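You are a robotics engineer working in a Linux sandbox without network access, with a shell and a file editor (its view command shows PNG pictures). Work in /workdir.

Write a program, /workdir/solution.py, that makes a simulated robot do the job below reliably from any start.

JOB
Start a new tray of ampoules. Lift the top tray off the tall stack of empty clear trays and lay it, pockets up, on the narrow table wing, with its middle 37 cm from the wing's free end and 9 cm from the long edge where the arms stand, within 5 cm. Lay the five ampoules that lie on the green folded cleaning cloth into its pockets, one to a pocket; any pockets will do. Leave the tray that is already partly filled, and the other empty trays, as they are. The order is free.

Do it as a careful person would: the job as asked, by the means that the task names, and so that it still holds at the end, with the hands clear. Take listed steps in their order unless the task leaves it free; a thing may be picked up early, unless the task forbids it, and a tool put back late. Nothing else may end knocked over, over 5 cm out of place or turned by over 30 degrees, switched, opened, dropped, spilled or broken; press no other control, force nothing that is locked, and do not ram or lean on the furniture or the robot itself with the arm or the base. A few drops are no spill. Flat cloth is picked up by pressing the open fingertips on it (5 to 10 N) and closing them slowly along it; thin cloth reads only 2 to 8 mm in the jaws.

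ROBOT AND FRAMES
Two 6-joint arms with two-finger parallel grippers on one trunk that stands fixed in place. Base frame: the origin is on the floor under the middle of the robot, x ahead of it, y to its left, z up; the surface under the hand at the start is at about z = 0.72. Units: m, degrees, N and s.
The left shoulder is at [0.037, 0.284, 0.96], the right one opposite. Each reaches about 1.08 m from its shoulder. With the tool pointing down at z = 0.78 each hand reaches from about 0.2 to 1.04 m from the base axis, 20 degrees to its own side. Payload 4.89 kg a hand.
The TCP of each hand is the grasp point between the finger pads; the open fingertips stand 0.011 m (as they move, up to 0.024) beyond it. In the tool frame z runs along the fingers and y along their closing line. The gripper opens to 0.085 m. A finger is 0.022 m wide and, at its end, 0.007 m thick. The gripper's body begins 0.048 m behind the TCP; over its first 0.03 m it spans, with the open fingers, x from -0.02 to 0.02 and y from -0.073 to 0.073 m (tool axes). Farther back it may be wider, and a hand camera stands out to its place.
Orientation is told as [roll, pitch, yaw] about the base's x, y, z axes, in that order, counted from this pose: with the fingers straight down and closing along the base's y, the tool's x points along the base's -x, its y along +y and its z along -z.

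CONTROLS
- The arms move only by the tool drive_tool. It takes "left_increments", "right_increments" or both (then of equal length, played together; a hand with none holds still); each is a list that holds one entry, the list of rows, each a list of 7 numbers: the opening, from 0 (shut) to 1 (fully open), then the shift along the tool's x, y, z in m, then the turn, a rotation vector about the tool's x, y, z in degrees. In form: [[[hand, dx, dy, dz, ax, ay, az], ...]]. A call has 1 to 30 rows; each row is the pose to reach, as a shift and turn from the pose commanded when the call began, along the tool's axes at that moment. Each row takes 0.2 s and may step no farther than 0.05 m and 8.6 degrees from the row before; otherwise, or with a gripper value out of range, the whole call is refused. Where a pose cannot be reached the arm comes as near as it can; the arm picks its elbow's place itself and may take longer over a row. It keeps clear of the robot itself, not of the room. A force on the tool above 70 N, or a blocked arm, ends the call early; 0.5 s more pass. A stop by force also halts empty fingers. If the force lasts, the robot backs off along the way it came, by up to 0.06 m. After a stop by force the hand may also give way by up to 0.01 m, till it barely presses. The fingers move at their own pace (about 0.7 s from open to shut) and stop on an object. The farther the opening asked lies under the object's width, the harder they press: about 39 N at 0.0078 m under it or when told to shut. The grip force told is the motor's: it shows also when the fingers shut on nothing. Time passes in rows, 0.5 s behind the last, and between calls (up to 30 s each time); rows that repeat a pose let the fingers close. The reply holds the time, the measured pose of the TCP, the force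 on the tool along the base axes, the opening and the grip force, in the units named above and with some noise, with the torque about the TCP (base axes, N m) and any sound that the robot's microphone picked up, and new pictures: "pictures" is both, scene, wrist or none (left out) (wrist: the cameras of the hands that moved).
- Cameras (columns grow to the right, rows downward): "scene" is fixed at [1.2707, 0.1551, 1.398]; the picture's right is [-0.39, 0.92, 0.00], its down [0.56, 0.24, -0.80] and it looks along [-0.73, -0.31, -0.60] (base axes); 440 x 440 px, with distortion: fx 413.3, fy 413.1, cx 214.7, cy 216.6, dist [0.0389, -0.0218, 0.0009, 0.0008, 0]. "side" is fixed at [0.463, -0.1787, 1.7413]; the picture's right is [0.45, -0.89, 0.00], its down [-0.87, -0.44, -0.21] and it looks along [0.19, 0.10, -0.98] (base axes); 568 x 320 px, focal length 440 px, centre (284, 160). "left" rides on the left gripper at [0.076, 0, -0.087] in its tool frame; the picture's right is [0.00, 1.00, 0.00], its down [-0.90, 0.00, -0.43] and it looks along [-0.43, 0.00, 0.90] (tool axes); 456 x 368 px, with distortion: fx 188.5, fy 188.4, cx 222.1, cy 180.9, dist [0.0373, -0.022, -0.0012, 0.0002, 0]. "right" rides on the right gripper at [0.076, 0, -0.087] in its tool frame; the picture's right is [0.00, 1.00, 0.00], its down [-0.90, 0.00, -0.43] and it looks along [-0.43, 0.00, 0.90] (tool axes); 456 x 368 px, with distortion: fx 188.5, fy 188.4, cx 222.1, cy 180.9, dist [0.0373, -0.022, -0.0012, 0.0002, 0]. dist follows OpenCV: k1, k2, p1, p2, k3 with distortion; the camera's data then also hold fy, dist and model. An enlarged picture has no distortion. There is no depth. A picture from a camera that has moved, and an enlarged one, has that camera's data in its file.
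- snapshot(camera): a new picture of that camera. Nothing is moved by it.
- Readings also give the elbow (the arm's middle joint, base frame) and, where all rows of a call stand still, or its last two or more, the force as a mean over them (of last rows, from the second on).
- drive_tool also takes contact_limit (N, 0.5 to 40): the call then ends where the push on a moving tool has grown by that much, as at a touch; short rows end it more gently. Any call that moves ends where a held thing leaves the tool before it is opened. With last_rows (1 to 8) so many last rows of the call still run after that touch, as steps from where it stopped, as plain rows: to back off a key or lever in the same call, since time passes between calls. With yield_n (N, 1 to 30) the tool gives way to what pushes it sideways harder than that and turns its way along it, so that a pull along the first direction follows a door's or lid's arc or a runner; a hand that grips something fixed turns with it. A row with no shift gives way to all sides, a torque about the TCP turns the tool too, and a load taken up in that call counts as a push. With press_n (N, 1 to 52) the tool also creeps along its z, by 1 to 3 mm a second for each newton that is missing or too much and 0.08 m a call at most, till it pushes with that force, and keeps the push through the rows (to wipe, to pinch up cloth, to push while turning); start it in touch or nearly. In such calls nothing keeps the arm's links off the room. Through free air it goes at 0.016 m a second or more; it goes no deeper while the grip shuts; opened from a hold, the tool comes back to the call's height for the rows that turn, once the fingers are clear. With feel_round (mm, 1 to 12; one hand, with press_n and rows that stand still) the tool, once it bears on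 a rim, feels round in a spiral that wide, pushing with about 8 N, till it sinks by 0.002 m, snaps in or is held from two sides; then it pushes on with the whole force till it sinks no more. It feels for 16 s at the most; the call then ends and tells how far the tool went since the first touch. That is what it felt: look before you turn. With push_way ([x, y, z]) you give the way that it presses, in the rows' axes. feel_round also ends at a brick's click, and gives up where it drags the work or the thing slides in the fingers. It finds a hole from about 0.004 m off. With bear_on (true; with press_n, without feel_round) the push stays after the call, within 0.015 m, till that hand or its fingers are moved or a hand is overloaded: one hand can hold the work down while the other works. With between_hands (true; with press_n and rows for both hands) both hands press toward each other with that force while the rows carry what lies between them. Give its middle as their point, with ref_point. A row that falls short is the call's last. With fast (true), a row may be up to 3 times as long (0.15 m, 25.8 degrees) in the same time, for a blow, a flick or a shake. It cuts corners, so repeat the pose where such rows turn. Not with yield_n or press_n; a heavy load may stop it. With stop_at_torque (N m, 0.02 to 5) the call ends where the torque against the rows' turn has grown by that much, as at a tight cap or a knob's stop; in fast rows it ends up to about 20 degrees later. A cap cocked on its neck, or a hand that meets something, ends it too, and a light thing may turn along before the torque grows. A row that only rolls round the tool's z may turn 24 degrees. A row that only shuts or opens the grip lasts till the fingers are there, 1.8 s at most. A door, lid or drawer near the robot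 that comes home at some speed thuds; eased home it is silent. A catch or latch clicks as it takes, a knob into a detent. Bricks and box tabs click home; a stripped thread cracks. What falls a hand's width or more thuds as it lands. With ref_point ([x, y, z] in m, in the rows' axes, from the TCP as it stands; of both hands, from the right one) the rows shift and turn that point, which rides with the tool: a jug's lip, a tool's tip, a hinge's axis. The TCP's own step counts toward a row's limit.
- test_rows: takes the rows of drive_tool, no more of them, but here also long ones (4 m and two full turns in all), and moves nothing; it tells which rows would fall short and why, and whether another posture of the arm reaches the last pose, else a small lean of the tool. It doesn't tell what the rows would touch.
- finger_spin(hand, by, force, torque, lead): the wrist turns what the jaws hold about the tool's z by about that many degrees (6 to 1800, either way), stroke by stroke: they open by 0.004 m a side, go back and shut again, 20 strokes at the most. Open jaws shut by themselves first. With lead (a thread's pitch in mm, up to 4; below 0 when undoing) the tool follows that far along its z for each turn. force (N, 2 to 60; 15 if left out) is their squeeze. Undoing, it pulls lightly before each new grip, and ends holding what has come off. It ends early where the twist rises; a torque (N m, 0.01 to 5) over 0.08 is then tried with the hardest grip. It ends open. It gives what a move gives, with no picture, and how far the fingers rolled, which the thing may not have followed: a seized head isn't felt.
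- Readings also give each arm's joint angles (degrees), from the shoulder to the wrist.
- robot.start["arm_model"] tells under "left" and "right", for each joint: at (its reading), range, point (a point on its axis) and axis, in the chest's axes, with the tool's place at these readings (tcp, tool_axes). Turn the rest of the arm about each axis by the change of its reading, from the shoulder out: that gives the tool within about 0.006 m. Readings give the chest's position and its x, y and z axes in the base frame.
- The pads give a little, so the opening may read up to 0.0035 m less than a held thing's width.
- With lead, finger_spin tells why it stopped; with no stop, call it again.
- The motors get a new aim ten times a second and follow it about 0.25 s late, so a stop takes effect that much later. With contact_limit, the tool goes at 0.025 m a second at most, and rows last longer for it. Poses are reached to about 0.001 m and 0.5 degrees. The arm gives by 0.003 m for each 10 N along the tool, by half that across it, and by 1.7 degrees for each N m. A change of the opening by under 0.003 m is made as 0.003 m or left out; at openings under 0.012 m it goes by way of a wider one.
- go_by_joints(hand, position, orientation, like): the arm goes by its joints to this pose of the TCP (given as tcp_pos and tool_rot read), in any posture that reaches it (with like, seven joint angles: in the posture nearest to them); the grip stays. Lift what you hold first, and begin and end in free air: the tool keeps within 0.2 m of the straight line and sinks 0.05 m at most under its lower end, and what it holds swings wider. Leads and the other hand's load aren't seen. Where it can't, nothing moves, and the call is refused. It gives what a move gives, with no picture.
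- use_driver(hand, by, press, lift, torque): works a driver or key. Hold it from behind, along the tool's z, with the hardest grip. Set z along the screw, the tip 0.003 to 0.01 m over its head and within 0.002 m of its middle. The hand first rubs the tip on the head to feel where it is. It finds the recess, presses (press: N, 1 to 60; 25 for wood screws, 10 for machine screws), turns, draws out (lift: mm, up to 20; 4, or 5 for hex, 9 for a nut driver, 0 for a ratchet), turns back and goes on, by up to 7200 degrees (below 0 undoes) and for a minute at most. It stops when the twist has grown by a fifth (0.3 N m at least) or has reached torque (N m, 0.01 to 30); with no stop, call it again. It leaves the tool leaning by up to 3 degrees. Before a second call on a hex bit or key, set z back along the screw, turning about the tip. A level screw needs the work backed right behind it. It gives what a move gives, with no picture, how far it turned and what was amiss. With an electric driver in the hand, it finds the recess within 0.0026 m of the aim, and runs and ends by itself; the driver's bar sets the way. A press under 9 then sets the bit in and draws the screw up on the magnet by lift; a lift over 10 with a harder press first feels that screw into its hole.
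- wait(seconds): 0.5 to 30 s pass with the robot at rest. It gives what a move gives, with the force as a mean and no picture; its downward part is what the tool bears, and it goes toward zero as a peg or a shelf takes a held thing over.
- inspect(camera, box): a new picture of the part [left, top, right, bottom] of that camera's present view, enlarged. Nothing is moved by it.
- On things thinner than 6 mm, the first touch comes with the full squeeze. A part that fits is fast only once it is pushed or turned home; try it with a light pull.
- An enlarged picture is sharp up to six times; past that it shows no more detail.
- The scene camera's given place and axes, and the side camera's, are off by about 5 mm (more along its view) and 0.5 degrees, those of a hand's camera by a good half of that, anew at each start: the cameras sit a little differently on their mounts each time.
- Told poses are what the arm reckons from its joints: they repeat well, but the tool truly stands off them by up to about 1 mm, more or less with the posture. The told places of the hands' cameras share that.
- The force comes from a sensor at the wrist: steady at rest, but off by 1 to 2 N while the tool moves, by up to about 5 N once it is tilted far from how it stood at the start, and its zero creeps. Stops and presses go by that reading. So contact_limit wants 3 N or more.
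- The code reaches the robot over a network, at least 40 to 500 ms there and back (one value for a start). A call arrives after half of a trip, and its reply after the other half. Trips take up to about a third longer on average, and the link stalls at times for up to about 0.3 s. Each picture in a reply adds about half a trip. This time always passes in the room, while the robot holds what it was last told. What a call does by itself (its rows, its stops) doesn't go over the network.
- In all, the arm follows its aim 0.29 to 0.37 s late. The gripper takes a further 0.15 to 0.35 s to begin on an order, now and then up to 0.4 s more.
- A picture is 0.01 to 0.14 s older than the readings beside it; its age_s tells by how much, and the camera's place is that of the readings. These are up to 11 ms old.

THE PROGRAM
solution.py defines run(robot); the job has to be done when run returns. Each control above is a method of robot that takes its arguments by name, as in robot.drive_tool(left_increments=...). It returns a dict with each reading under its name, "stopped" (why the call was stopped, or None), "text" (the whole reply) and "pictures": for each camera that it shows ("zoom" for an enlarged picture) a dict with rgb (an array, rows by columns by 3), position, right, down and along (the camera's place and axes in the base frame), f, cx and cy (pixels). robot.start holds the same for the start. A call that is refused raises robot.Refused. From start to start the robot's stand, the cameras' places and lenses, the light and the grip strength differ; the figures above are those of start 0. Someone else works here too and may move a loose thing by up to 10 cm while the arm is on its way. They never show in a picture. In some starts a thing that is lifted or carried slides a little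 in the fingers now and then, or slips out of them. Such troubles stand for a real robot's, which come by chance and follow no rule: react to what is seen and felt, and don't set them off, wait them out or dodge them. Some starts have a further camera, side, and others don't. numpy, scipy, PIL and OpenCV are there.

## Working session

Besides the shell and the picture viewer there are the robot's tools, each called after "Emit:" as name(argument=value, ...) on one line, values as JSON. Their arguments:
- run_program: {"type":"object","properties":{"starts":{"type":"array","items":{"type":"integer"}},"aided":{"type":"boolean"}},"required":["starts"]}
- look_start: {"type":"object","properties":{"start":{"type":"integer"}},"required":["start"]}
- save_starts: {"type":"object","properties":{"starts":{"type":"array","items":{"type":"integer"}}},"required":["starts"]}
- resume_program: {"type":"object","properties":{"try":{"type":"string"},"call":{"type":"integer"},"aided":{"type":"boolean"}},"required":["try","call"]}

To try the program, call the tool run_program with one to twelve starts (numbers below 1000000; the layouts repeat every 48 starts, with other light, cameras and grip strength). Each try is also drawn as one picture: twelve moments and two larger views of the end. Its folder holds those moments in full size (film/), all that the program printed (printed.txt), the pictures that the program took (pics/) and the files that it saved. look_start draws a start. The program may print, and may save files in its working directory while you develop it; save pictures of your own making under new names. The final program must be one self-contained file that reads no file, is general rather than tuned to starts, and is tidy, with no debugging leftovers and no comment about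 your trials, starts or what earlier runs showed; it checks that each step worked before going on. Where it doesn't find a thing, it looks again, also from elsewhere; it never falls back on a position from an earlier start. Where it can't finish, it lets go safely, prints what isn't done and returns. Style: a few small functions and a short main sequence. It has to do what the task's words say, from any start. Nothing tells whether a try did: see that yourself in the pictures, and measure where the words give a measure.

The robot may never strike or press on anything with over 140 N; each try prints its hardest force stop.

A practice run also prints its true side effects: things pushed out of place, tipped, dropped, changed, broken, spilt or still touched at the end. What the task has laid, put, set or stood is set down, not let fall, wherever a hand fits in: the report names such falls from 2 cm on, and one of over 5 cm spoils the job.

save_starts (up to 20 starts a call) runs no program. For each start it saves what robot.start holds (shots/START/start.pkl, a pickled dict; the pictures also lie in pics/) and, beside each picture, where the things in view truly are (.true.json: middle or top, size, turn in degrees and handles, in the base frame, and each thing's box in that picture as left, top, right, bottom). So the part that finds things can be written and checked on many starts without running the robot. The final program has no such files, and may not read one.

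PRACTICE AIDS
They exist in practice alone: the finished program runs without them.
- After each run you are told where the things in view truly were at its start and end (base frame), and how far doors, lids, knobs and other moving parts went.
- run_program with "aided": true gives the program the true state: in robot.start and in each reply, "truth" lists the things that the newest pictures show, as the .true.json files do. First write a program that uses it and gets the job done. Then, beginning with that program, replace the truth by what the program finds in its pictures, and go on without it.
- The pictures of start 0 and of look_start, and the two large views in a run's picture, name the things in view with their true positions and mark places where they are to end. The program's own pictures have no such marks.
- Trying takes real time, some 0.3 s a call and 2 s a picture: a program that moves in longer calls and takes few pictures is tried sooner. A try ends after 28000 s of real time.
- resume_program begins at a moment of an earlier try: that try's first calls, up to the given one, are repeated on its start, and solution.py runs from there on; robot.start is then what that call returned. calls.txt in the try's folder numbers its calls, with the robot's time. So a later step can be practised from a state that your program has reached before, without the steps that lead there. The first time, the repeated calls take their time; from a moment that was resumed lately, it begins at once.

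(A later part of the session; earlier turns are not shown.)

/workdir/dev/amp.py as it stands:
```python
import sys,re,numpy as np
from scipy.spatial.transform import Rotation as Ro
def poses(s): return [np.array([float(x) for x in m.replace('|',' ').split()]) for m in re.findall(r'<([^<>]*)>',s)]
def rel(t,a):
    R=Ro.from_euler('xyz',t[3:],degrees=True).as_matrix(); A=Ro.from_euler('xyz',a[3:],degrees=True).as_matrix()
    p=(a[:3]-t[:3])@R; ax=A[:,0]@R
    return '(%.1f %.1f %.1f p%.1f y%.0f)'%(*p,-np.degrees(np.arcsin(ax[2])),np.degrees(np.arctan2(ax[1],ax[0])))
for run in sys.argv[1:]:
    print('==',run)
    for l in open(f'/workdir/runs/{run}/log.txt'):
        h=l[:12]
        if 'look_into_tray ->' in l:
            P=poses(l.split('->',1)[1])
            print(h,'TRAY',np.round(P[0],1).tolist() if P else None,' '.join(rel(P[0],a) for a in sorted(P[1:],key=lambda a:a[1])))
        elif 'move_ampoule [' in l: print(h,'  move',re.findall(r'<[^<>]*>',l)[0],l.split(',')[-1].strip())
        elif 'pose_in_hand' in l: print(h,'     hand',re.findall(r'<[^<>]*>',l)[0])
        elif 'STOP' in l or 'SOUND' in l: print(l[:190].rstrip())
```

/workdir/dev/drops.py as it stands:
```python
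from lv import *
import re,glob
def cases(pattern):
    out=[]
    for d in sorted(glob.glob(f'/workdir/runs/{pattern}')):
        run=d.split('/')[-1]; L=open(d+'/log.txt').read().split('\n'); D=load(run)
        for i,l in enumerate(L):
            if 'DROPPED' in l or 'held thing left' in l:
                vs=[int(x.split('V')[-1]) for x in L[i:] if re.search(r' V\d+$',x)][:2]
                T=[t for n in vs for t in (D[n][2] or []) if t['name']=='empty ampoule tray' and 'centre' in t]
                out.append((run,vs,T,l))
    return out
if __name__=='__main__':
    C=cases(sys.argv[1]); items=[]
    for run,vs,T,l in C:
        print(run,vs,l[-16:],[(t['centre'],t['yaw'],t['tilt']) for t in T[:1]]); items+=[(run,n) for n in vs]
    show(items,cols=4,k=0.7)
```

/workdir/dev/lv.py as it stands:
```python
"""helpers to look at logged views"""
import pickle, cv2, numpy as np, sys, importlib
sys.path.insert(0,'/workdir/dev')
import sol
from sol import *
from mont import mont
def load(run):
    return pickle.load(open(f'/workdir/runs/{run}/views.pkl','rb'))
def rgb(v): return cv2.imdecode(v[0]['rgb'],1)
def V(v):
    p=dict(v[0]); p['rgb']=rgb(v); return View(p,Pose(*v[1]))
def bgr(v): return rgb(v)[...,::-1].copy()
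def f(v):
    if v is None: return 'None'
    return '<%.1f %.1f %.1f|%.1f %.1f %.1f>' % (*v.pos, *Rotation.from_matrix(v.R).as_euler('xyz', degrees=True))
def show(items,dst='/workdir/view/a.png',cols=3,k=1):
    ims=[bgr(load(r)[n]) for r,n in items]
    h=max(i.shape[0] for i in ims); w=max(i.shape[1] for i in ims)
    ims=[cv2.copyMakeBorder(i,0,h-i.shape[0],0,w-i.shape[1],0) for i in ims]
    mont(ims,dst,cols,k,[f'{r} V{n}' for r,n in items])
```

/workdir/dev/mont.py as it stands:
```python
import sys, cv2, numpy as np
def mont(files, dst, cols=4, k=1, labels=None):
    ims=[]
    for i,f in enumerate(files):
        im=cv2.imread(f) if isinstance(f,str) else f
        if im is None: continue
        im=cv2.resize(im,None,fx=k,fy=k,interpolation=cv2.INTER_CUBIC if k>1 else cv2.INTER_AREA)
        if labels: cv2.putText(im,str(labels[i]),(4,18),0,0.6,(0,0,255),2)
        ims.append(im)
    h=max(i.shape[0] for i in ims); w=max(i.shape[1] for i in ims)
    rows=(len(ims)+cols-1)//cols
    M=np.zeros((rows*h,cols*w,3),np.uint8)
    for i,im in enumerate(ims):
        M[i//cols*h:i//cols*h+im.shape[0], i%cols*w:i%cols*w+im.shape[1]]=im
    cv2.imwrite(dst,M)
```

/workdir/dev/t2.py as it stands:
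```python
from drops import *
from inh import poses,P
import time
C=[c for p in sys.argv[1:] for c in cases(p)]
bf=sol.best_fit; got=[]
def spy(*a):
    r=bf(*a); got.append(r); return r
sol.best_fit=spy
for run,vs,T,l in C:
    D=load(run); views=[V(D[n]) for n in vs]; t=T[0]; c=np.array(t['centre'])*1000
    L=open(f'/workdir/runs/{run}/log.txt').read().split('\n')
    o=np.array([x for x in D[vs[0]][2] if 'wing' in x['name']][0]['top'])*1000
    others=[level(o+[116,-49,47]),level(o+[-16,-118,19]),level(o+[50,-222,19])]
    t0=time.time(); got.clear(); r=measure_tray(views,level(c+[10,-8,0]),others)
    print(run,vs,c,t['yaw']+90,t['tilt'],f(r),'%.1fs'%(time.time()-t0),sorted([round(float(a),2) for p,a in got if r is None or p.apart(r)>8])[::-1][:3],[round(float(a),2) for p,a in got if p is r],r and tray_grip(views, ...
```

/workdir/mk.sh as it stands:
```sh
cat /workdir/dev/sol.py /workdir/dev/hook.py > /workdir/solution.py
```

```bash
cd /workdir; sed -n 290,360p dev/sol.py; cp dev/sol.py solution.py
```

```text
    return labels == 1 + np.argmax(np.append(stats[1:, cv2.CC_STAT_AREA], 0))


def wing_corner(view):
    """Where the near long edge meets the free end, x across the wing; None if that is not in view."""
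    xs, ys = np.arange(200.0, 1200, 4), np.arange(-600.0, 700, 4)
    yellow, red, light, _ = view.plan(level([0, 0, TABLE]), xs, ys).transpose(2, 0, 1)
    wood = yellow * light >= np.percentile(yellow * light, 92)
    top = largest_patch((yellow > np.median(yellow[wood]) / 2.5) & (light > np.median(light[wood]) / 2)
                        & (np.abs(red - np.median(red[wood])) < 0.13))
    rows, columns = top.sum(1) > 40, top.sum(0) > 25
    if not rows.any() or not columns.any():
        return None
    near, end = xs[top.argmax(0)][columns], np.median(ys[-1 - top[:, ::-1].argmax(1)][rows])
    slope, offset = siegelslopes(near, ys[columns])
    corner = level([offset + slope * end, end, TABLE], -np.degrees(np.arctan(slope)))
    straight = np.median(np.abs(near - offset - slope * ys[columns])) < 4
    in_view = np.abs(view.project(corner.pos) / view.centre - 1).max() < 0.9
    return corner.shifted(-RIM, RIM) if straight and in_view else None


def patch_pose(view, wing, choose, height):
    """The middle of the largest patch on the wing that choose picks, with y along the patch's length."""
    xs, ys = np.arange(10.0, 400, 3), np.arange(-650.0, -10, 3)
    frame = wing.at_height(TABLE + height)
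    cells = np.argwhere(largest_patch(choose(cv2.blur(view.plan(frame, xs, ys), (5, 5)))))
    if len(cells) < 200:
        return None
    middle, spread = cells.mean(0), np.cov(cells.T)
    yaw = -np.degrees(np.arctan2(2 * spread[0, 1], spread[1, 1] - spread[0, 0])) / 2
    return frame.shifted(xs[0] + 3 * middle[0], ys[0] + 3 * middle[1]).turned(z=yaw)


def bluest(plan):
    return plan @ YELLOW < (plan @ YELLOW).min() + 0.25


def green(plan):
    return plan @ RED < -0.35


# ---------------------------------------------------------------- the hands

class Hand:
    """One arm. Its pose has z pointing up the fingers, y along their closing line and the camera at -x."""

    def __init__(self, robot, side):
        self.robot, self.side, self.opening, self.other = robot, side, 85, None
        self.home = level([450, 450 if side == "left" else -450, 1080])
        self.read(robot.start)
        self.aim = self.pose
        self.mount = self.told_mount = self.pose.inverse() @ told_camera(robot.start["pictures"][side])

    def read(self, reply):
        R = Rotation.from_euler("xyz", reply[self.side + "_tool_rot"], degrees=True).as_matrix()
        self.pose = Pose(1000 * np.array(reply[self.side + "_tcp_pos"]), R)
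        self.width = 1000 * reply[self.side + "_width"]

    def move(self, *poses, opening=None, step=40, rest=1, **options):
        """Go through the poses in straight lines; returns why the arm was stopped, or None."""
        self.opening = self.opening if opening is None else opening
        path = [self.aim]
        for pose in poses:
            path += steps_between(path[-1], pose, step)
        path = path[1:] + [path[-1]] * rest
        for first in range(0, len(path), 30):
            part = path[first:first + 30]
            rows = [[self.opening / 85, *as_row(self.aim.inverse() @ pose)] for pose in part]
            reply = self.robot.drive_tool(**{self.side + "_increments": [rows]}, **options)
            self.read(reply)
            error = part[-1].inverse() @ self.pose
```

View /workdir/start0/pics/000_scene.png

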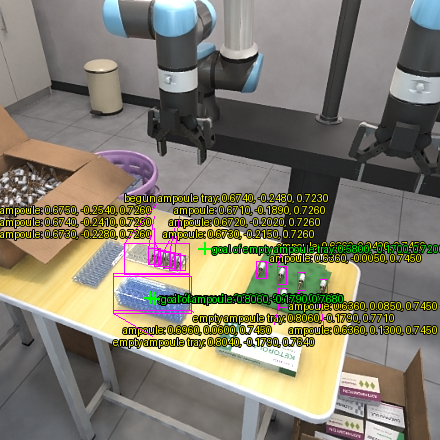

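```bash
cd /workdir; sed -n 360,378p dev/sol.py; sh mk.sh
```

```text
            error = part[-1].inverse() @ self.pose
            arrived = np.linalg.norm(error.pos) < 2 and Rotation.from_matrix(error.R).magnitude() < 0.02
            self.aim = part[-1] if arrived and not reply["stopped"] else self.pose
            if reply["stopped"]:
                return reply["stopped"]
        return None

    def travel(self, pose, opening=None):
        """Go there with an empty hand, passing above all that is on the wing."""
        if pose is not self.home:
            self.other.park()
        self.move(*(p.at_height(max(p.pos[2], CLEAR)) for p in (self.aim, pose)), pose, opening=opening)

    def park(self):
        if self.aim.apart(self.home) > 20:
            self.travel(self.home)

    def lower(self, pose):
        """Creep to the pose, and ease off where something is touched on the way."""
```

Emit:
run_program(starts=[13,14,15,16], aided=true)

```text
start 13: the program ran to its end; ended at 240 s after 144 calls; force stops 0; side effects: none; picture: runs/020_start13/film.png
truly, at the start (base frame, m): empty ampoule tray middle [0.906, -0.079, 0.771], turned -88.0 degrees; narrow table wing top [0.79, -0.03, 0.72], turned -90.0 degrees; ampoule middle [0.736, 0.095, 0.745], turned -90.0 degrees; empty ampoule tray top [0.906, -0.079, 0.768], turned -88.0 degrees; ampoule middle [0.736, 0.14, 0.745], turned -90.0 degrees; ampoule middle [0.736, 0.185, 0.745], turned -90.0 degrees; ampoule middle [0.736, 0.23, 0.745], turned -90.0 degrees; ampoule middle [0.796, 0.16, 0.745], turned -90.0 degrees; folded cleaning cloth middle [0.73, 0.16, 0.73], turned -90.0 degrees; ampoule middle [0.774, -0.141, 0.726], turned -87.0 degrees; ampoule middle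 [0.775, -0.154, 0.726], turned -87.0 degrees; ampoule middle [0.773, -0.128, 0.726], turned -87.0 degrees; ampoule middle [0.773, -0.115, 0.726], turned -87.0 degrees; ampoule middle [0.772, -0.102, 0.726], turned -87.0 degrees; ampoule middle [0.771, -0.089, 0.726], turned -87.0 degrees; long carton flap middle [0.746, -0.378, 0.798], turned to 204.1 degrees (shut 0.0, open 170.0)
truly, at the end (base frame, m): empty ampoule tray middle [0.685, -0.071, 0.723], turned -90.0 degrees; narrow table wing top [0.79, -0.03, 0.72], turned -90.0 degrees; ampoule middle [0.685, -0.129, 0.726], turned -90.0 degrees; empty ampoule tray top [0.685, -0.071, 0.721], turned -90.0 degrees; ampoule middle [0.685, -0.103, 0.726], turned -90.0 degrees; ampoule middle [0.685, -0.051, 0.726], turned -90.0 degrees; ampoule middle [0.685, -0.025, 0.726], turned -90.0 degrees; ampoule middle [0.685, -0.077, 0.726], turned -90.0 degrees; short carton flap middle [0.613, -0.559, 0.824], turned to 3.9 degrees (shut 0.0, open 170.0); ampoule middle [0.658, -0.482, 0.776], turned -54.0 degrees; ampoule middle [0.658, -0.503, 0.773], turned 87.0 degrees; ampoule middle [0.653, -0.525, 0.769], turned 84.0 degrees; ampoule middle [0.682, -0.516, 0.769], turned -94.0 degrees; ampoule middle [0.681, -0.518, 0.78], turned -113.0 degrees; ampoule middle [0.704, -0.467, 0.779], turned 79.0 degrees; ampoule middle [0.671, -0.562, 0.778], turned -66.0 degrees
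truly, parts that move: long carton flap turns from 0 (shut) to 170 (open) degrees: 204.1 at the start, 204.1 to 204.1 on the way, 204.1 at the end; short carton flap turns from 0 (shut) to 170 (open) degrees: 3.9 at the start, 3.9 to 3.9 on the way, 3.9 at the end; carton side panel turns from 86 (shut) to 0 (open) degrees: 0.9 at the start, 0.9 to 0.9 on the way, 0.9 at the end; carton front panel turns from 86 (shut) to 0 (open) degrees: 0.9 at the start, 0.9 to 0.9 on the way, 0.9 at the end; carton end flap turns from 0 (shut) to 92 (open) degrees: 0 at the start, 0 to 0 on the way, 0 at the end; carton side panel turns from 86 (shut) to 0 (open) degrees: 0.9 at the start, 0.9 to 0.9 on the way, 0.9 at the end; carton side panel turns from 86 (shut) to 0 (open) degrees: 0.9 at the start, 0.9 to 0.9 on the way, 0.9 at the end
Done: the new tray lies at its place with five ampoules in its pockets.
t 239.7 trays 1 amps 5 nudges 0 slips 0

start 14: the program ran to its end; ended at 253 s after 144 calls; force stops 0; side effects: none; picture: runs/020_start14/film.png
truly, at the start (base frame, m): empty ampoule tray middle [0.806, -0.079, 0.771], turned -88.0 degrees; narrow table wing top [0.69, -0.03, 0.72], turned -90.0 degrees; ampoule middle [0.636, 0.095, 0.745], turned -90.0 degrees; empty ampoule tray top [0.806, -0.079, 0.768], turned -88.0 degrees; ampoule middle [0.636, 0.14, 0.745], turned -90.0 degrees; ampoule middle [0.636, 0.185, 0.745], turned -90.0 degrees; ampoule middle [0.636, 0.23, 0.745], turned -90.0 degrees; ampoule middle [0.696, 0.16, 0.745], turned -90.0 degrees; long carton flap middle [0.646, -0.378, 0.798], turned to 204.1 degrees (shut 0.0, open 170.0); ampoule middle [0.675, -0.154, 0.726], turned -87.0 degrees; empty ampoule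 tray middle [0.739, -0.252, 0.73], turned -179.0 degrees; ampoule middle [0.674, -0.141, 0.726], turned -87.0 degrees; begun ampoule tray middle [0.674, -0.148, 0.723], turned -87.0 degrees; ampoule middle [0.673, -0.128, 0.726], turned -87.0 degrees; empty ampoule tray middle [0.74, -0.252, 0.723], turned -178.0 degrees; folded cleaning cloth middle [0.63, 0.16, 0.73], turned -90.0 degrees
truly, at the end (base frame, m): empty ampoule tray middle [0.591, -0.07, 0.723], turned -89.0 degrees; narrow table wing top [0.69, -0.03, 0.72], turned -90.0 degrees; ampoule middle [0.591, -0.129, 0.726], turned -89.0 degrees; empty ampoule tray top [0.591, -0.07, 0.721], turned -89.0 degrees; ampoule middle [0.591, -0.103, 0.726], turned -90.0 degrees; ampoule middle [0.591, -0.05, 0.726], turned -89.0 degrees; ampoule middle [0.591, -0.025, 0.726], turned -89.0 degrees; ampoule middle [0.591, -0.077, 0.726], turned -90.0 degrees; short carton flap middle [0.513, -0.559, 0.824], turned to 3.9 degrees (shut 0.0, open 170.0); ampoule middle [0.558, -0.503, 0.773], turned 87.0 degrees; ampoule middle [0.604, -0.467, 0.779], turned 79.0 degrees; ampoule middle [0.522, -0.56, 0.769], turned -37.0 degrees; ampoule middle [0.581, -0.518, 0.78], turned -113.0 degrees; ampoule middle [0.547, -0.535, 0.769], turned -104.0 degrees; ampoule middle [0.582, -0.516, 0.769], turned -94.0 degrees; ampoule middle [0.596, -0.524, 0.78], turned -21.0 degrees
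truly, parts that move: long carton flap turns from 0 (shut) to 170 (open) degrees: 204.1 at the start, 204.1 to 204.1 on the way, 204.1 at the end; short carton flap turns from 0 (shut) to 170 (open) degrees: 3.9 at the start, 3.9 to 3.9 on the way, 3.9 at the end; carton side panel turns from 86 (shut) to 0 (open) degrees: 0.9 at the start, 0.9 to 0.9 on the way, 0.9 at the end; carton front panel turns from 86 (shut) to 0 (open) degrees: 0.9 at the start, 0.9 to 0.9 on the way, 0.9 at the end; carton end flap turns from 0 (shut) to 92 (open) degrees: 0 at the start, 0 to 0 on the way, 0 at the end; carton end flap turns from 0 (shut) to 92 (open) degrees: 0 at the start, 0 to 0 on the way, 0 at the end; carton side panel turns from 86 (shut) to 0 (open) degrees: 0.9 at the start, 0.9 to 0.9 on the way, 0.9 at the end; carton side panel turns from 86 (shut) to 0 (open) degrees: 0.9 at the start, 0.9 to 0.9 on the way, 0.9 at the end
Done: the new tray lies at its place with five ampoules in its pockets.
t 253.0 trays 1 amps 5 nudges 0 slips 0

start 15: the program ran to its end; ended at 274 s after 150 calls; force stops 0; side effects: none; picture: runs/020_start15/film.png
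truly, at the start (base frame, m): empty ampoule tray middle [0.906, -0.129, 0.771], turned -88.0 degrees; narrow table wing top [0.79, -0.08, 0.72], turned -90.0 degrees; ampoule middle [0.736, 0.045, 0.745], turned -90.0 degrees; empty ampoule tray top [0.906, -0.129, 0.768], turned -88.0 degrees; ampoule middle [0.736, 0.09, 0.745], turned -90.0 degrees; ampoule middle [0.736, 0.135, 0.745], turned -90.0 degrees; ampoule middle [0.736, 0.18, 0.745], turned -90.0 degrees; ampoule middle [0.796, 0.11, 0.745], turned -90.0 degrees; ampoule middle [0.773, -0.178, 0.726], turned -87.0 degrees; ampoule middle [0.773, -0.165, 0.726], turned -87.0 degrees; ampoule middle [0.774, -0.191, 0.726], turned -87.0 degrees; ampoule middle [0.772, -0.152, 0.726], turned -87.0 degrees; ampoule middle [0.775, -0.204, 0.726], turned -87.0 degrees; ampoule middle [0.771, -0.139, 0.726], turned -87.0 degrees; begun ampoule tray middle [0.774, -0.198, 0.723], turned -87.0 degrees; folded cleaning cloth middle [0.73, 0.11, 0.73], turned -90.0 degrees
truly, at the end (base frame, m): empty ampoule tray middle [0.682, -0.119, 0.723], turned -89.0 degrees; narrow table wing top [0.79, -0.08, 0.72], turned -90.0 degrees; ampoule middle [0.683, -0.177, 0.726], turned -89.0 degrees; empty ampoule tray top [0.682, -0.119, 0.721], turned -89.0 degrees; ampoule middle [0.683, -0.151, 0.726], turned -89.0 degrees; ampoule middle [0.682, -0.099, 0.726], turned -89.0 degrees; ampoule middle [0.681, -0.073, 0.726], turned -90.0 degrees; ampoule middle [0.684, -0.125, 0.726], turned -88.0 degrees; short carton flap middle [0.613, -0.609, 0.824], turned to 3.9 degrees (shut 0.0, open 170.0); ampoule middle [0.639, -0.54, 0.769], turned -29.0 degrees; ampoule middle [0.658, -0.532, 0.776], turned -54.0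 degrees; ampoule middle [0.667, -0.5, 0.774], turned 80.0 degrees; ampoule middle [0.658, -0.553, 0.773], turned 87.0 degrees; ampoule middle [0.668, -0.535, 0.769], turned -53.0 degrees; ampoule middle [0.679, -0.493, 0.769], turned -90.0 degrees; ampoule middle [0.692, -0.508, 0.769], turned -86.0 degrees
truly, parts that move: short carton flap turns from 0 (shut) to 170 (open) degrees: 3.9 at the start, 3.9 to 3.9 on the way, 3.9 at the end; carton side panel turns from 86 (shut) to 0 (open) degrees: 0.9 at the start, 0.9 to 0.9 on the way, 0.9 at the end; carton front panel turns from 86 (shut) to 0 (open) degrees: 0.9 at the start, 0.9 to 0.9 on the way, 0.9 at the end; carton end flap turns from 0 (shut) to 92 (open) degrees: 0 at the start, 0 to 0 on the way, 0 at the end; carton end flap turns from 0 (shut) to 92 (open) degrees: 0 at the start, 0 to 0 on the way, 0 at the end; carton side panel turns from 86 (shut) to 0 (open) degrees: 0.9 at the start, 0.9 to 0.9 on the way, 0.9 at the end; carton side panel turns from 86 (shut) to 0 (open) degrees: 0.9 at the start, 0.9 to 0.9 on the way, 0.9 at the end; carton end flap turns from 0 (shut) to 92 (open) degrees: 0 at the start, 0 to 0 on the way, 0 at the end
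Done: the new tray lies at its place with five ampoules in its pockets.
t 273.7 trays 1 amps 5 nudges 0 slips 0

start 16: the program ran to its end; ended at 273 s after 144 calls; force stops 0; side effects: none; picture: runs/020_start16/film.png
truly, at the start (base frame, m): empty ampoule tray middle [0.806, -0.129, 0.771], turned -88.0 degrees; narrow table wing top [0.69, -0.08, 0.72], turned -90.0 degrees; ampoule middle [0.636, 0.045, 0.745], turned -90.0 degrees; empty ampoule tray top [0.806, -0.129, 0.768], turned -88.0 degrees; ampoule middle [0.636, 0.09, 0.745], turned -90.0 degrees; ampoule middle [0.636, 0.135, 0.745], turned -90.0 degrees; ampoule middle [0.636, 0.18, 0.745], turned -90.0 degrees; ampoule middle [0.696, 0.11, 0.745], turned -90.0 degrees; ampoule middle [0.672, -0.152, 0.726], turned -87.0 degrees; ampoule middle [0.673, -0.165, 0.726], turned -87.0 degrees; ampoule middle [0.671, -0.139, 0.726], turned -87.0 degrees; ampoule middle [0.673, -0.178, 0.726], turned -87.0 degrees; ampoule middle [0.674, -0.191, 0.726], turned -87.0 degrees; ampoule middle [0.675, -0.204, 0.726], turned -87.0 degrees; begun ampoule tray middle [0.674, -0.198, 0.723], turned -87.0 degrees; carton end flap middle [0.809, 0.174, 0.729], turned to 0.0 degrees (shut 0.0, open 92.0)
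truly, at the end (base frame, m): empty ampoule tray middle [0.587, -0.124, 0.723], turned -90.0 degrees; narrow table wing top [0.69, -0.08, 0.72], turned -90.0 degrees; ampoule middle [0.587, -0.183, 0.726], turned -89.0 degrees; empty ampoule tray top [0.587, -0.124, 0.721], turned -90.0 degrees; ampoule middle [0.587, -0.157, 0.726], turned -89.0 degrees; ampoule middle [0.586, -0.105, 0.726], turned -90.0 degrees; ampoule middle [0.586, -0.079, 0.726], turned -90.0 degrees; ampoule middle [0.586, -0.131, 0.726], turned -90.0 degrees; short carton flap middle [0.513, -0.609, 0.824], turned to 3.9 degrees (shut 0.0, open 170.0); ampoule middle [0.558, -0.532, 0.776], turned -54.0 degrees; ampoule middle [0.539, -0.54, 0.769], turned -29.0 degrees; ampoule middle [0.604, -0.517, 0.779], turned 79.0 degrees; ampoule middle [0.568, -0.535, 0.769], turned -53.0 degrees; long carton flap middle [0.646, -0.428, 0.798], turned to 204.1 degrees (shut 0.0, open 170.0); ampoule middle [0.558, -0.553, 0.773], turned 87.0 degrees; ampoule middle [0.553, -0.575, 0.769], turned 84.0 degrees
truly, parts that move: carton end flap turns from 0 (shut) to 92 (open) degrees: 0 at the start, 0 to 0 on the way, 0 at the end; short carton flap turns from 0 (shut) to 170 (open) degrees: 3.9 at the start, 3.9 to 3.9 on the way, 3.9 at the end; carton side panel turns from 86 (shut) to 0 (open) degrees: 0.9 at the start, 0.9 to 0.9 on the way, 0.9 at the end; long carton flap turns from 0 (shut) to 170 (open) degrees: 204.1 at the start, 204.1 to 204.1 on the way, 204.1 at the end; carton side panel turns from 86 (shut) to 0 (open) degrees: 0.9 at the start, 0.9 to 0.9 on the way, 0.9 at the end; carton front panel turns from 86 (shut) to 0 (open) degrees: 0.9 at the start, 0.9 to 0.9 on the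 way, 0.9 at the end; carton side panel turns from 86 (shut) to 0 (open) degrees: 0.9 at the start, 0.9 to 0.9 on the way, 0.9 at the end
Done: the new tray lies at its place with five ampoules in its pockets.
t 272.6 trays 1 amps 5 nudges 0 slips 0
```

```bash
cd /workdir/dev; python amp.py 020_start13 020_start15 | cut -c1-260; cat ../runs/020_start13/log.txt | sed -n 1,90p | cut -c1-190
```

```text
== 020_start13
  41.0 #21   r 6 rows open 54 -> [686.6 -69.4 743.1] [0.0, 0.2, -89.9] w 60.0 gf 21.5 F [-0.2, -0.2, 0.7] lim STOP stopped in row 6 (right hand): the force on the tool changed by as much as
  61.5 #33 l TRAY [686.2, -71.2, 726.7, -0.0, 0.1, 0.3] 
  70.7 #39 m   move <736.1 94.5 746.0|-0.0 -0.0 -0.0> -58.50]
  95.5 #55 l TRAY [685.5, -71.3, 726.7, -0.1, 0.1, -0.3] (0.2 -58.7 -0.0 p-1.5 y-0)
 104.7 #61 m   move <736.2 139.6 745.4|0.0 -0.1 -0.1> -32.50]
 129.0 #77 l TRAY [685.2, -71.1, 726.9, -0.1, 0.1, -0.4] (0.1 -58.5 0.2 p-0.4 y-1) (0.4 -32.3 0.2 p-1.3 y0)
 138.3 #83 m   move <796.4 159.7 745.1|-0.0 0.1 -0.3> -6.50]
 163.5 #99 l TRAY [684.9, -71.1, 726.7, -0.2, 0.1, -0.2] (0.1 -58.5 -0.0 p-1.3 y-0) (0.4 -32.2 -0.0 p-1.4 y0) (0.4 -6.2 0.1 p-1.2 y0)
 172.9 #105    move <736.2 184.6 745.6|0.0 0.0 -0.1> 19.50]
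 198.5 #121  TRAY [684.8, -71.1, 726.8, -0.2, 0.1, -0.2] (0.1 -58.6 -0.1 p-0.5 y-1) (0.4 -32.3 0.1 p-1.3 y0) (0.5 -6.3 -0.0 p-1.2 y0) (0.6 19.5 0.2 p-1.1 y-0)
 207.8 #127    move <736.5 229.6 745.2|-0.0 -0.5 0.2> 45.50]
 233.1 #143  TRAY [684.9, -71.0, 726.6, -0.2, 0.0, -0.0] (0.2 -58.7 -0.3 p-1.2 y-0) (0.4 -32.3 -0.2 p-1.1 y0) (0.5 -6.3 -0.1 p-1.1 y0) (0.6 19.6 -0.0 p-1.2 y-0) (0.5 45.8 -0.2 p-0.7 y-0)
== 020_start15
  45.4 #21   r 6 rows open 54 -> [ 690.  -117.6  742.5] [0.0, 0.0, -89.7] w 60.0 gf 26.4 F [0.0, 0.5, 0.7] lim STOP stopped in row 6 (right hand): the force on the tool changed by as much as
  68.1 #33 l TRAY [689.1, -118.7, 726.5, -0.2, 0.1, -0.1] 
  78.3 #39 m   move <735.8 44.7 745.8|-0.0 -0.2 0.0> -58.50]
 106.7 #55 l TRAY [687.9, -118.9, 726.4, -0.1, 0.1, -1.1] (-0.5 -58.7 -0.1 p-0.6 y0)
 117.0 #61 m   move <735.7 89.9 745.7|0.0 -0.6 -0.2> -32.50]
 144.9 #77 l TRAY [685.8, -119.1, 726.4, -0.1, 0.0, -1.7] (-0.5 -58.6 -0.0 p-0.2 y0) (0.3 -32.6 0.2 p-1.9 y0)
 155.2 #83 m   move <795.7 109.8 745.4|0.0 -0.1 -0.2> -6.50]
 182.6 #99 l TRAY [684.1, -118.9, 726.6, -0.0, 0.0, -0.8] (-0.4 -58.5 0.2 p-0.7 y0) (0.3 -32.5 0.4 p-1.9 y0) (1.8 -6.3 0.1 p-0.3 y1)
 192.7 #105    move <735.7 134.8 745.8|0.0 -0.3 -0.1> 19.50]
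 220.6 #121  TRAY [682.6, -118.5, 726.5, -0.0, -0.0, 0.4] (-0.4 -58.5 0.4 p-0.9 y0) (0.4 -32.6 0.4 p-1.8 y0) (1.8 -6.2 0.2 p-0.2 y1) (0.6 19.2 0.6 p-1.9 y-1)
 238.7 #133    move <735.6 180.3 745.7|-0.0 -0.5 -2.1> 45.50]
 266.4 #149  TRAY [681.3, -118.6, 726.6, 0.0, -0.0, 1.3] (-0.3 -58.7 0.0 p-0.3 y0) (0.4 -32.6 0.1 p-1.7 y0) (1.9 -6.2 -0.2 p-0.8 y1) (0.8 19.3 0.0 p-1.9 y-1) (0.6 45.3 0.0 p-1.2 y-2)
   2.6 #1   r 9 rows open 85 -> [ 450.1 -449.8 1079.5] [0.1, -0.1, 0.0] w 85.1 gf 0.1 F [0.0, 0.1, -0.1]  
   4.4 #2   l 5 rows open 85 -> [ 619.6  150.  1123.2] [0.0, 0.0, 0.0] w 85.1 gf 0.1 F [-0.5, 0.2, -0.6]  
   4.4 #3 V0
   4.4 #3 find_wing -> <596.0 300.0 720.0|0.0 0.0 0.0>
   7.6 #4   l 11 rows open 85 -> [636.1 -69.9 809.4] [0.0, 0.0, 0.0] w 85.1 gf 0.1 F [-0.1, -0.1, -0.4]  
   7.6 #5 V1
  12.1 #6   l 17 rows open 85 -> [ 449.7  449.9 1080.4] [-0.1, -0.1, 0.0] w 85.1 gf 0.0 F [0.1, -0.4, 0.0]  
  15.7 #7   r 14 rows open 85 -> [636.3 -69.5 810. ] [0.0, 0.0, 0.0] w 85.1 gf 0.0 F [0.0, -0.2, 0.3]  
  15.7 #8 V2
  18.7 #9   r 9 rows open 85 -> [ 826.2  -38.7 1054.2] [0.1, -0.2, 0.0] w 85.1 gf 0.1 F [0.0, 0.4, 0.0]  
  18.7 #10 V3
  22.3 #11   r 13 rows open 85 -> [ 843.8 -136.7  860.9] [0.1, -0.3, -88.3] w 85.1 gf 0.0 F [0.0, 0.1, 0.6]  
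  22.3 #12 V4
  24.2 #13   r 4 rows open 85 -> [ 928.6 -134.   861. ] [0.2, -0.2, -88.3] w 85.1 gf 0.1 F [-0.5, 0.0, 0.2]  
  24.2 #14 V5
  24.2 #14 best_fit -> [<904.2 -78.5 775.0|0.1 -3.4 2.0>, 1.00]
  24.2 #14 best_fit -> [<895.6 -83.6 791.1|0.8 -2.9 2.3>, 0.52]
  24.2 #14 best_fit -> [<857.8 -114.6 785.5|2.6 0.8 -87.8>, 0.52]
  24.2 #14 best_fit -> [<854.2 -95.8 787.1|6.2 0.7 -87.7>, 0.45]
  24.2 #14 best_fit -> [<898.8 -73.8 756.4|0.1 -2.6 2.0>, 0.55]
  24.2 #14 best_fit -> [<899.1 -89.1 756.2|0.3 -3.4 1.9>, 0.68]
  24.2 #14 best_fit -> [<866.9 -125.1 766.7|5.2 2.6 -86.5>, 0.50]
  24.2 #14 look_at_tray -> [<904.2 -78.5 775.0|0.1 -3.4 2.0>, [V4, V5]]
  24.2 #14 survey -> [[<596.0 300.0 720.0|0.0 0.0 0.0>, <686.0 -70.0 720.0|0.0 0.0 0.0>, <686.0 -5.0 720.0|0.0 0.0 0.0>, <730.9 154.8 740.0|0.0 0.0 70.4>, [<904.6 -78.5 768.0|0.1 -3.4 2.0>, 
  24.2 #14 tray_grip -> <0.0 0.0 15.0|0.0 0.0 -90.0>
  24.2 #14 move_tray [right, site, <904.2 -78.5 775.0|0.1 -3.4 2.0>, <0.0 0.0 15.0|0.0 0.0 -90.0>]
  28.7 #15   r 3 rows open 70 -> [903.1 -78.3 810.8] [3.4, 0.3, -87.8] w 70.3 gf 0.0 F [0.0, -0.6, 0.2]  
  30.2 #16   r 3 rows open 70 -> [903.  -78.4 798.3] [3.4, 0.3, -87.8] w 70.3 gf 0.1 F [0.2, -0.4, 0.6] lim 
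  31.8 #17   r 4 rows open 70 -> [903.  -78.5 790.3] [3.4, 0.3, -87.8] w 70.3 gf 0.1 F [-0.2, -0.7, 0.7] lim 
  34.1 #18   r 2 rows open 54 -> [903.  -78.5 790.1] [3.4, 0.3, -87.8] w 60.0 gf 21.7 F [-0.2, -0.7, 0.5]  
  35.3 #19   r 2 rows open 54 -> [903.  -78.4 802.2] [3.4, 0.3, -87.8] w 60.0 gf 21.8 F [0.0, -0.2, 0.0]  
  38.9 #20   r 14 rows open 54 -> [686.4 -70.  751.5] [-0.1, -0.1, -90.0] w 60.0 gf 21.6 F [-0.2, 0.0, 0.5]  
  41.0 #21   r 6 rows open 54 -> [686.6 -69.4 743.1] [0.0, 0.2, -89.9] w 60.0 gf 21.5 F [-0.2, -0.2, 0.7] lim STOP stopped in row 6 (right hand): the force on the tool changed by as much as 
  42.2 #22   r 2 rows open 54 -> [686.8 -69.6 744.2] [0.0, 0.1, -89.9] w 60.0 gf 21.4 F [-0.2, -0.5, 0.4]  
  43.8 #23   r 2 rows open 70 -> [686.9 -69.6 744.2] [0.0, 0.2, -89.9] w 69.9 gf 0.0 F [-0.2, -0.4, 0.5]  
  45.5 #24   r 4 rows open 70 -> [686.4 -69.4 768.6] [0.0, 0.2, -89.9] w 69.9 gf 0.1 F [-0.2, -0.2, -0.1]  
  45.5 #24 move_tray -> <686.8 -69.6 740.0|0.1 0.0 0.1>
  47.1 #25   r 4 rows open 85 -> [ 631.9 -123.9  825.6] [0.1, -0.2, -89.9] w 85.1 gf 0.1 F [0.1, 0.0, 0.1]  
  47.1 #26 V6
  48.9 #27   r 4 rows open 85 -> [ 716.8 -123.7  826. ] [0.0, -0.3, -89.9] w 85.1 gf 0.0 F [-0.1, -0.2, 0.4]  
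  48.9 #28 V7
  48.9 #28 best_fit -> [<685.5 -69.7 727.8|0.0 0.2 0.1>, 1.00]
  48.9 #28 best_fit -> [<729.4 -105.9 732.5|-3.6 -2.6 -89.6>, 0.72]
  48.9 #28 best_fit -> [<728.2 -91.7 730.6|-1.6 -3.9 -91.0>, 0.48]
  48.9 #28 best_fit -> [<769.5 -64.7 727.7|-1.8 1.7 1.0>, 0.40]
  48.9 #28 best_fit -> [<729.4 -116.6 732.7|-3.2 -4.1 -90.9>, 0.65]
  48.9 #28 best_fit -> [<731.1 -129.3 735.4|-6.2 -2.3 -89.1>, 0.40]
  48.9 #28 best_fit -> [<769.7 -81.1 724.7|0.3 -5.0 3.0>, 0.55]
  48.9 #28 look_at_tray -> [<685.5 -69.7 727.8|0.0 0.2 0.1>, [V6, V7]]
  48.9 #28 necks_ahead -> True
  48.9 #28 find_tray -> [<685.5 -69.7 727.8|0.0 0.2 0.1>, [V6, V7]]
  54.9 #29   r 14 rows open 85 -> [ 449.2 -448.8 1080.7] [0.0, -0.2, -0.2] w 85.1 gf 0.1 F [0.1, 0.1, 0.1]  
  59.5 #30   l 19 rows open 85 -> [748.5 -47.9 791.1] [-0.1, 0.0, 0.0] w 85.1 gf 0.0 F [-0.2, -0.1, -0.2]  
  59.5 #31 V8
  61.5 #32   l 5 rows open 85 -> [688.8 -87.5 791.3] [-0.1, 0.0, 0.0] w 85.1 gf 0.0 F [-0.1, 0.3, -0.2]  
  61.5 #33 V9
  61.5 #33 look_into_tray -> [<686.2 -71.2 726.7|-0.0 0.1 0.3>, []]
  66.0 #34   l 9 rows open 85 -> [759.2 156.6 903.6] [-0.1, 0.0, 0.0] w 85.1 gf 0.1 F [-0.1, -0.4, 0.2]  
  66.0 #35 V10
  68.7 #36   l 5 rows open 85 -> [803.8 111.1 803.1] [-0.1, 0.0, 0.0] w 85.1 gf 0.0 F [-0.5, -0.2, -0.1]  
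  68.7 #37 V11
  70.7 #38   l 5 rows open 85 -> [743.7  71.4 804. ] [-0.1, 0.0, 0.0] w 85.1 gf 0.1 F [-0.2, -0.2, 0.5]  
  70.7 #39 V12
  70.7 #39 find_ampoule -> <736.1 94.5 746.0|-0.0 -0.0 -0.0>
  70.7 #39 move_ampoule [left, site, <736.1 94.5 746.0|-0.0 -0.0 -0.0>, <686.2 -71.2 726.7|-0.0 0.1 0.3>, -58.50]
  73.9 #40   l 4 rows open 23 -> [734.5  94.3 806.5] [0.1, 10.1, 0.0] w 22.8 gf 0.1 F [-0.5, 0.1, -0.2]  
  76.1 #41   l 7 rows open 23 -> [734.9  94.2 776. ] [0.1, 10.1, 0.0] w 22.8 gf 0.0 F [-0.6, 0.1, -0.1] lim 
  77.8 #42   l 4 rows open 23 -> [733.2  93.8 768. ] [0.1, 10.1, 0.0] w 22.8 gf 0.0 F [-0.3, 0.6, -0.1] lim 
  79.4 #43   l 2 rows open 4 -> [733.3  94.1 767.9] [0.1, 10.1, 0.0] w 10.3 gf 24.0 F [-0.6, 0.4, 0.2]  
  80.6 #44   l 2 rows open 4 -> [732.8  94.1 783. ] [0.0, 9.9, 0.0] w 10.3 gf 24.3 F [-0.4, 0.5, -0.3]  
  83.2 #45   l 9 rows open 4 -> [ 684.9 -130.3  783.2] [-0.2, -0.3, 0.5] w 10.3 gf 24.3 F [0.3, -0.1, -0.3]  
  83.2 #46 V13
  84.8 #47   l 3 rows open 4 -> [ 685.2 -130.   763.5] [-0.1, -0.1, 0.4] w 10.3 gf 24.7 F [-0.5, -0.2, 0.1]  
  86.7 #48   l 5 rows open 4 -> [ 684.9 -129.8  754. ] [-0.2, -0.1, 0.4] w 10.3 gf 24.4 F [-0.1, -0.7, 0.0] lim 
  88.5 #49   l 5 rows open 4 -> [ 677.7 -129.8  753.7] [-0.1, -0.1, 0.4] w 10.3 gf 23.9 F [0.1, -0.7, -0.3]  
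  90.1 #50   l 2 rows open 16 -> [ 677.7 -129.8  753.7] [-0.2, -0.1, 0.4] w 16.3 gf 0.1 F [-0.1, -0.4, -0.4]  
  91.5 #51   l 3 rows open 16 -> [ 677.7 -129.9  769. ] [-0.2, -0.1, 0.4] w 16.3 gf 0.0 F [-0.3, -0.3, -0.6]  
  91.5 #51 move_ampoule -> None
  93.5 #52   l 6 rows open 85 -> [749.6 -48.8 790.2] [0.0, 0.1, 0.4] w 85.1 gf 0.1 F [-0.5, -0.6, 0.1]  
  93.5 #53 V14
  95.5 #54   l 5 rows open 85 -> [689.9 -89.5 790. ] [0.0, 0.1, 0.4] w 85.1 gf 0.1 F [0.1, -0.5, 0.1]  
  95.5 #55 V15
  95.5 #55 look_into_tray -> [<685.5 -71.3 726.7|-0.1 0.1 -0.3>, [<685.4 -130.0 726.8|0.0 -1.4 -0.3>]]
 100.1 #56   l 9 rows open 85 -> [759.4 157.3 903.3] [-0.2, 0.0, -0.2] w 85.1 gf 0.1 F [-0.1, 0.0, -0.1]  
 100.1 #57 V16
 102.7 #58   l 5 rows open 85 -> [800.9 160.4 803.5] [-0.2, 0.0, -0.2] w 85.1 gf 0.1 F [-0.7, -0.4, 0.3]  
 102.7 #59 V17
 104.7 #60   l 5 rows open 85 -> [740.8 120.7 803. ] [-0.2, 0.0, -0.2] w 85.1 gf 0.1 F [0.0, -0.4, 0.5]  
 104.7 #61 V18
 104.7 #61 find_ampoule -> <736.2 139.6 745.4|0.0 -0.1 -0.1>
```

```bash
cd /workdir/dev; python t2.py '019_*' '018_*' 2>&1 | cut -c1-200; for s in 2 3 4 5; do echo == $s; grep -E "DROPPED|held thing|find_tray|look_at_tray|necks|move_tray \[" ../runs/019_start$s/log.txt | tail -14 | cut -c1-170; done
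```

```text
019_start2 [5, 6] [734. -42. 723.] 2.0 0 <734.9 -41.5 727.2|0.1 -0.0 1.8> 1.7s [0.68, 0.59, 0.53] [0.98] 50.0
019_start2 [11, 12] [805. -80. 771.] 2.0 4 <805.7 -78.7 774.7|-0.3 -3.8 2.5> 1.7s [0.68, 0.52, 0.52] [1.0] 0.0
019_start2 [13, 14] [799. -71. 770.] 20.0 4 None 10.2s [0.73, 0.65, 0.63] [] None
019_start3 [5, 6] [834. -57. 723.] 1.0 0 <832.1 -57.1 727.3|-0.1 -0.1 1.1> 1.6s [0.36] [0.89] 15.0
019_start3 [7, 8] [842. -55. 723.] -1.0 0 <840.9 -55.5 727.2|-0.2 0.2 -0.9> 1.7s [0.61, 0.47, 0.43] [0.89] 15.0
019_start3 [15, 16] [ 893. -118.  770.] 2.0 3 None 10.6s [0.6, 0.44, 0.08] [] None
019_start4 [5, 6] [737. -63. 729.] -4.0 12 <735.1 -61.2 732.6|-0.2 -12.5 -3.9> 1.5s [] [0.81] 25.0
019_start4 [13, 14] [ 791. -117.  770.] 2.0 4 None 10.6s [0.7, 0.37, 0.36] [] None
019_start5 [6, 7] [784. -62. 723.] 0.0 0 <785.2 -61.8 726.6|0.0 0.5 -0.6> 1.6s [] [0.92] 20.0
019_start5 [14, 15] [ 850. -121.  771.] 20.0 3 None 11.1s [0.75, 0.56, 0.42] [] None
018_start2 [5, 6] [737. -41. 726.] 3.0 6 <737.6 -40.1 729.9|-0.2 -5.8 3.1> 1.9s [0.6, 0.59, 0.53] [0.79] 45.0
018_start3 [5, 6] [832. -92. 723.] 3.0 0 <831.1 -92.9 726.5|0.4 -0.0 3.0> 1.6s [0.15] [0.96] 45.0
018_start3 [13, 14] [823. -56. 726.] -1.0 3 <821.7 -55.5 730.0|-2.5 -0.1 -0.9> 1.6s [0.67, 0.54] [0.98] 10.0
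018_start3 [21, 22] [ 856. -106.  746.] 1.0 55 <855.6 -106.5 744.0|-1.5 -47.1 2.4> 10.9s [0.59, 0.46, 0.3] [0.73] 55.0
018_start4 [5, 6] [733. -93. 723.] 2.0 0 <731.8 -91.9 726.5|0.4 -0.4 1.8> 2.0s [0.51, 0.5, 0.48] [1.0] 50.0
018_start4 [13, 14] [737. -72. 729.] -3.0 12 <735.0 -71.1 732.0|0.5 -12.1 -3.4> 1.6s [] [0.79] 35.0
018_start5 [6, 7] [ 787. -100.  727.] 3.0 7 <787.7 -101.0 729.6|0.3 -6.7 2.3> 1.9s [0.55, 0.51, 0.45] [0.74] 55.0
== 2
  76.0 #44 look_at_tray -> [<594.5 -73.4 727.4|-0.1 -0.2 -0.2>, [V9, V10]]
  76.0 #44 necks_ahead -> True
  76.0 #44 find_tray -> [<594.5 -73.4 727.4|-0.1 -0.2 -0.2>, [V9, V10]]
  76.0 #44 move_tray [right, site, <594.5 -73.4 727.4|-0.1 -0.2 -0.2>, <0.0 0.0 15.0|0.0 0.0 -90.0>]
  91.9 #50   r 14 rows open 54 -> [805.5 -78.7 798.2] [3.4, 0.0, -88.0] w 49.6 gf 0.0 F [-0.5, 0.0, 0.4]  STOP stopped in row 14 (right hand): the held thing left the too
 100.7 #57 look_at_tray -> [<805.7 -78.7 774.7|-0.3 -3.8 2.5>, [V11, V12]]
 100.7 #57 necks_ahead -> False
 100.7 #57 find_tray -> [<805.7 -78.7 774.7|0.3 3.8 -177.5>, [V11, V12]]
 100.7 #57 move_tray [right, site, <805.7 -78.7 774.7|0.3 3.8 -177.5>, <0.0 0.0 15.0|0.0 0.0 90.0>]
 115.1 #64 DROPPED at row 2
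 123.6 #71 look_at_tray -> [None, [V13, V14]]
 145.2 #77 look_at_tray -> [None, [V16, V17]]
 167.8 #83 look_at_tray -> [None, [V19, V20]]
 191.2 #89 look_at_tray -> [None, [V22, V23]]
== 3
  80.4 #50 find_tray -> [<689.5 -122.7 727.1|0.0 0.2 0.1>, [V9, V10]]
  85.9 #54 look_at_tray -> [<689.5 -122.8 727.1|-0.1 0.3 0.1>, [V11, V12]]
  85.9 #54 necks_ahead -> True
  85.9 #54 find_tray -> [<689.5 -122.8 727.1|-0.1 0.3 0.1>, [V11, V12]]
  85.9 #54 move_tray [right, site, <689.5 -122.8 727.1|-0.1 0.3 0.1>, <0.0 0.0 15.0|0.0 0.0 -90.0>]
 109.4 #67 look_at_tray -> [<903.4 -129.7 774.4|-0.1 -2.5 2.1>, [V13, V14]]
 109.4 #67 necks_ahead -> True
 109.4 #67 find_tray -> [<903.4 -129.7 774.4|-0.1 -2.5 2.1>, [V13, V14]]
 109.4 #67 move_tray [right, site, <903.4 -129.7 774.4|-0.1 -2.5 2.1>, <0.0 0.0 15.0|0.0 0.0 -90.0>]
 121.3 #74 DROPPED at row 0
 129.2 #81 look_at_tray -> [None, [V15, V16]]
 150.4 #87 look_at_tray -> [None, [V18, V19]]
 172.6 #93 look_at_tray -> [None, [V21, V22]]
 194.4 #99 look_at_tray -> [None, [V24, V25]]
== 4
  67.8 #40 look_at_tray -> [<589.4 -122.1 727.2|0.1 0.0 -0.4>, [V7, V8]]
  67.8 #40 necks_ahead -> True
  67.8 #40 find_tray -> [<589.4 -122.1 727.2|0.1 0.0 -0.4>, [V7, V8]]
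  73.6 #44 look_at_tray -> [<589.2 -122.0 726.9|0.0 -0.1 -0.4>, [V9, V10]]
  73.6 #44 necks_ahead -> True
  73.6 #44 find_tray -> [<589.2 -122.0 726.9|0.0 -0.1 -0.4>, [V9, V10]]
  73.6 #44 move_tray [right, site, <589.2 -122.0 726.9|0.0 -0.1 -0.4>, <0.0 0.0 15.0|0.0 0.0 -90.0>]
  98.2 #57 look_at_tray -> [<803.0 -127.9 774.2|-0.1 -3.7 2.0>, [V11, V12]]
  98.2 #57 necks_ahead -> True
  98.2 #57 find_tray -> [<803.0 -127.9 774.2|-0.1 -3.7 2.0>, [V11, V12]]
  98.2 #57 move_tray [right, site, <803.0 -127.9 774.2|-0.1 -3.7 2.0>, <0.0 0.0 15.0|0.0 0.0 -90.0>]
 111.5 #64 DROPPED at row 0
 119.7 #71 look_at_tray -> [None, [V13, V14]]
 143.8 #79 look_at_tray -> [None, [V17, V18]]
== 5
  45.6 #28 move_tray [right, site, <785.2 -61.8 726.7|0.0 0.5 -0.6>, <0.0 20.0 15.0|0.0 0.0 -90.0>]
  70.8 #42 look_at_tray -> [<638.4 -126.6 726.6|0.0 0.5 -0.4>, [V8, V9]]
  70.8 #42 necks_ahead -> True
  70.8 #42 find_tray -> [<638.4 -126.6 726.6|0.0 0.5 -0.4>, [V8, V9]]
  76.4 #46 look_at_tray -> [<638.5 -126.6 726.5|-0.0 0.8 -0.4>, [V10, V11]]
  76.4 #46 necks_ahead -> True
  76.4 #46 find_tray -> [<638.5 -126.6 726.5|-0.0 0.8 -0.4>, [V10, V11]]
  76.4 #46 move_tray [right, site, <638.5 -126.6 726.5|-0.0 0.8 -0.4>, <0.0 0.0 15.0|0.0 0.0 -90.0>]
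 102.1 #60 look_at_tray -> [<857.5 -129.8 774.6|0.4 -3.6 1.6>, [V12, V13]]
 102.1 #60 necks_ahead -> False
 102.1 #60 find_tray -> [<857.5 -129.8 774.6|-0.4 3.6 -178.4>, [V12, V13]]
 102.1 #60 move_tray [right, site, <857.5 -129.8 774.6|-0.4 3.6 -178.4>, <0.0 0.0 15.0|0.0 0.0 90.0>]
 115.5 #67 DROPPED at row 2
 123.9 #74 look_at_tray -> [None, [V14, V15]]
```

```bash
cd /workdir/dev; python -c "
from lv import *
show([('019_start3',15),('019_start3',16),('019_start4',13),('019_start4',14),('019_start2',13),('019_start2',14),('019_start3',13),('019_start3',14)],cols=4,k=0.9)"
```

```text
(no output)
```

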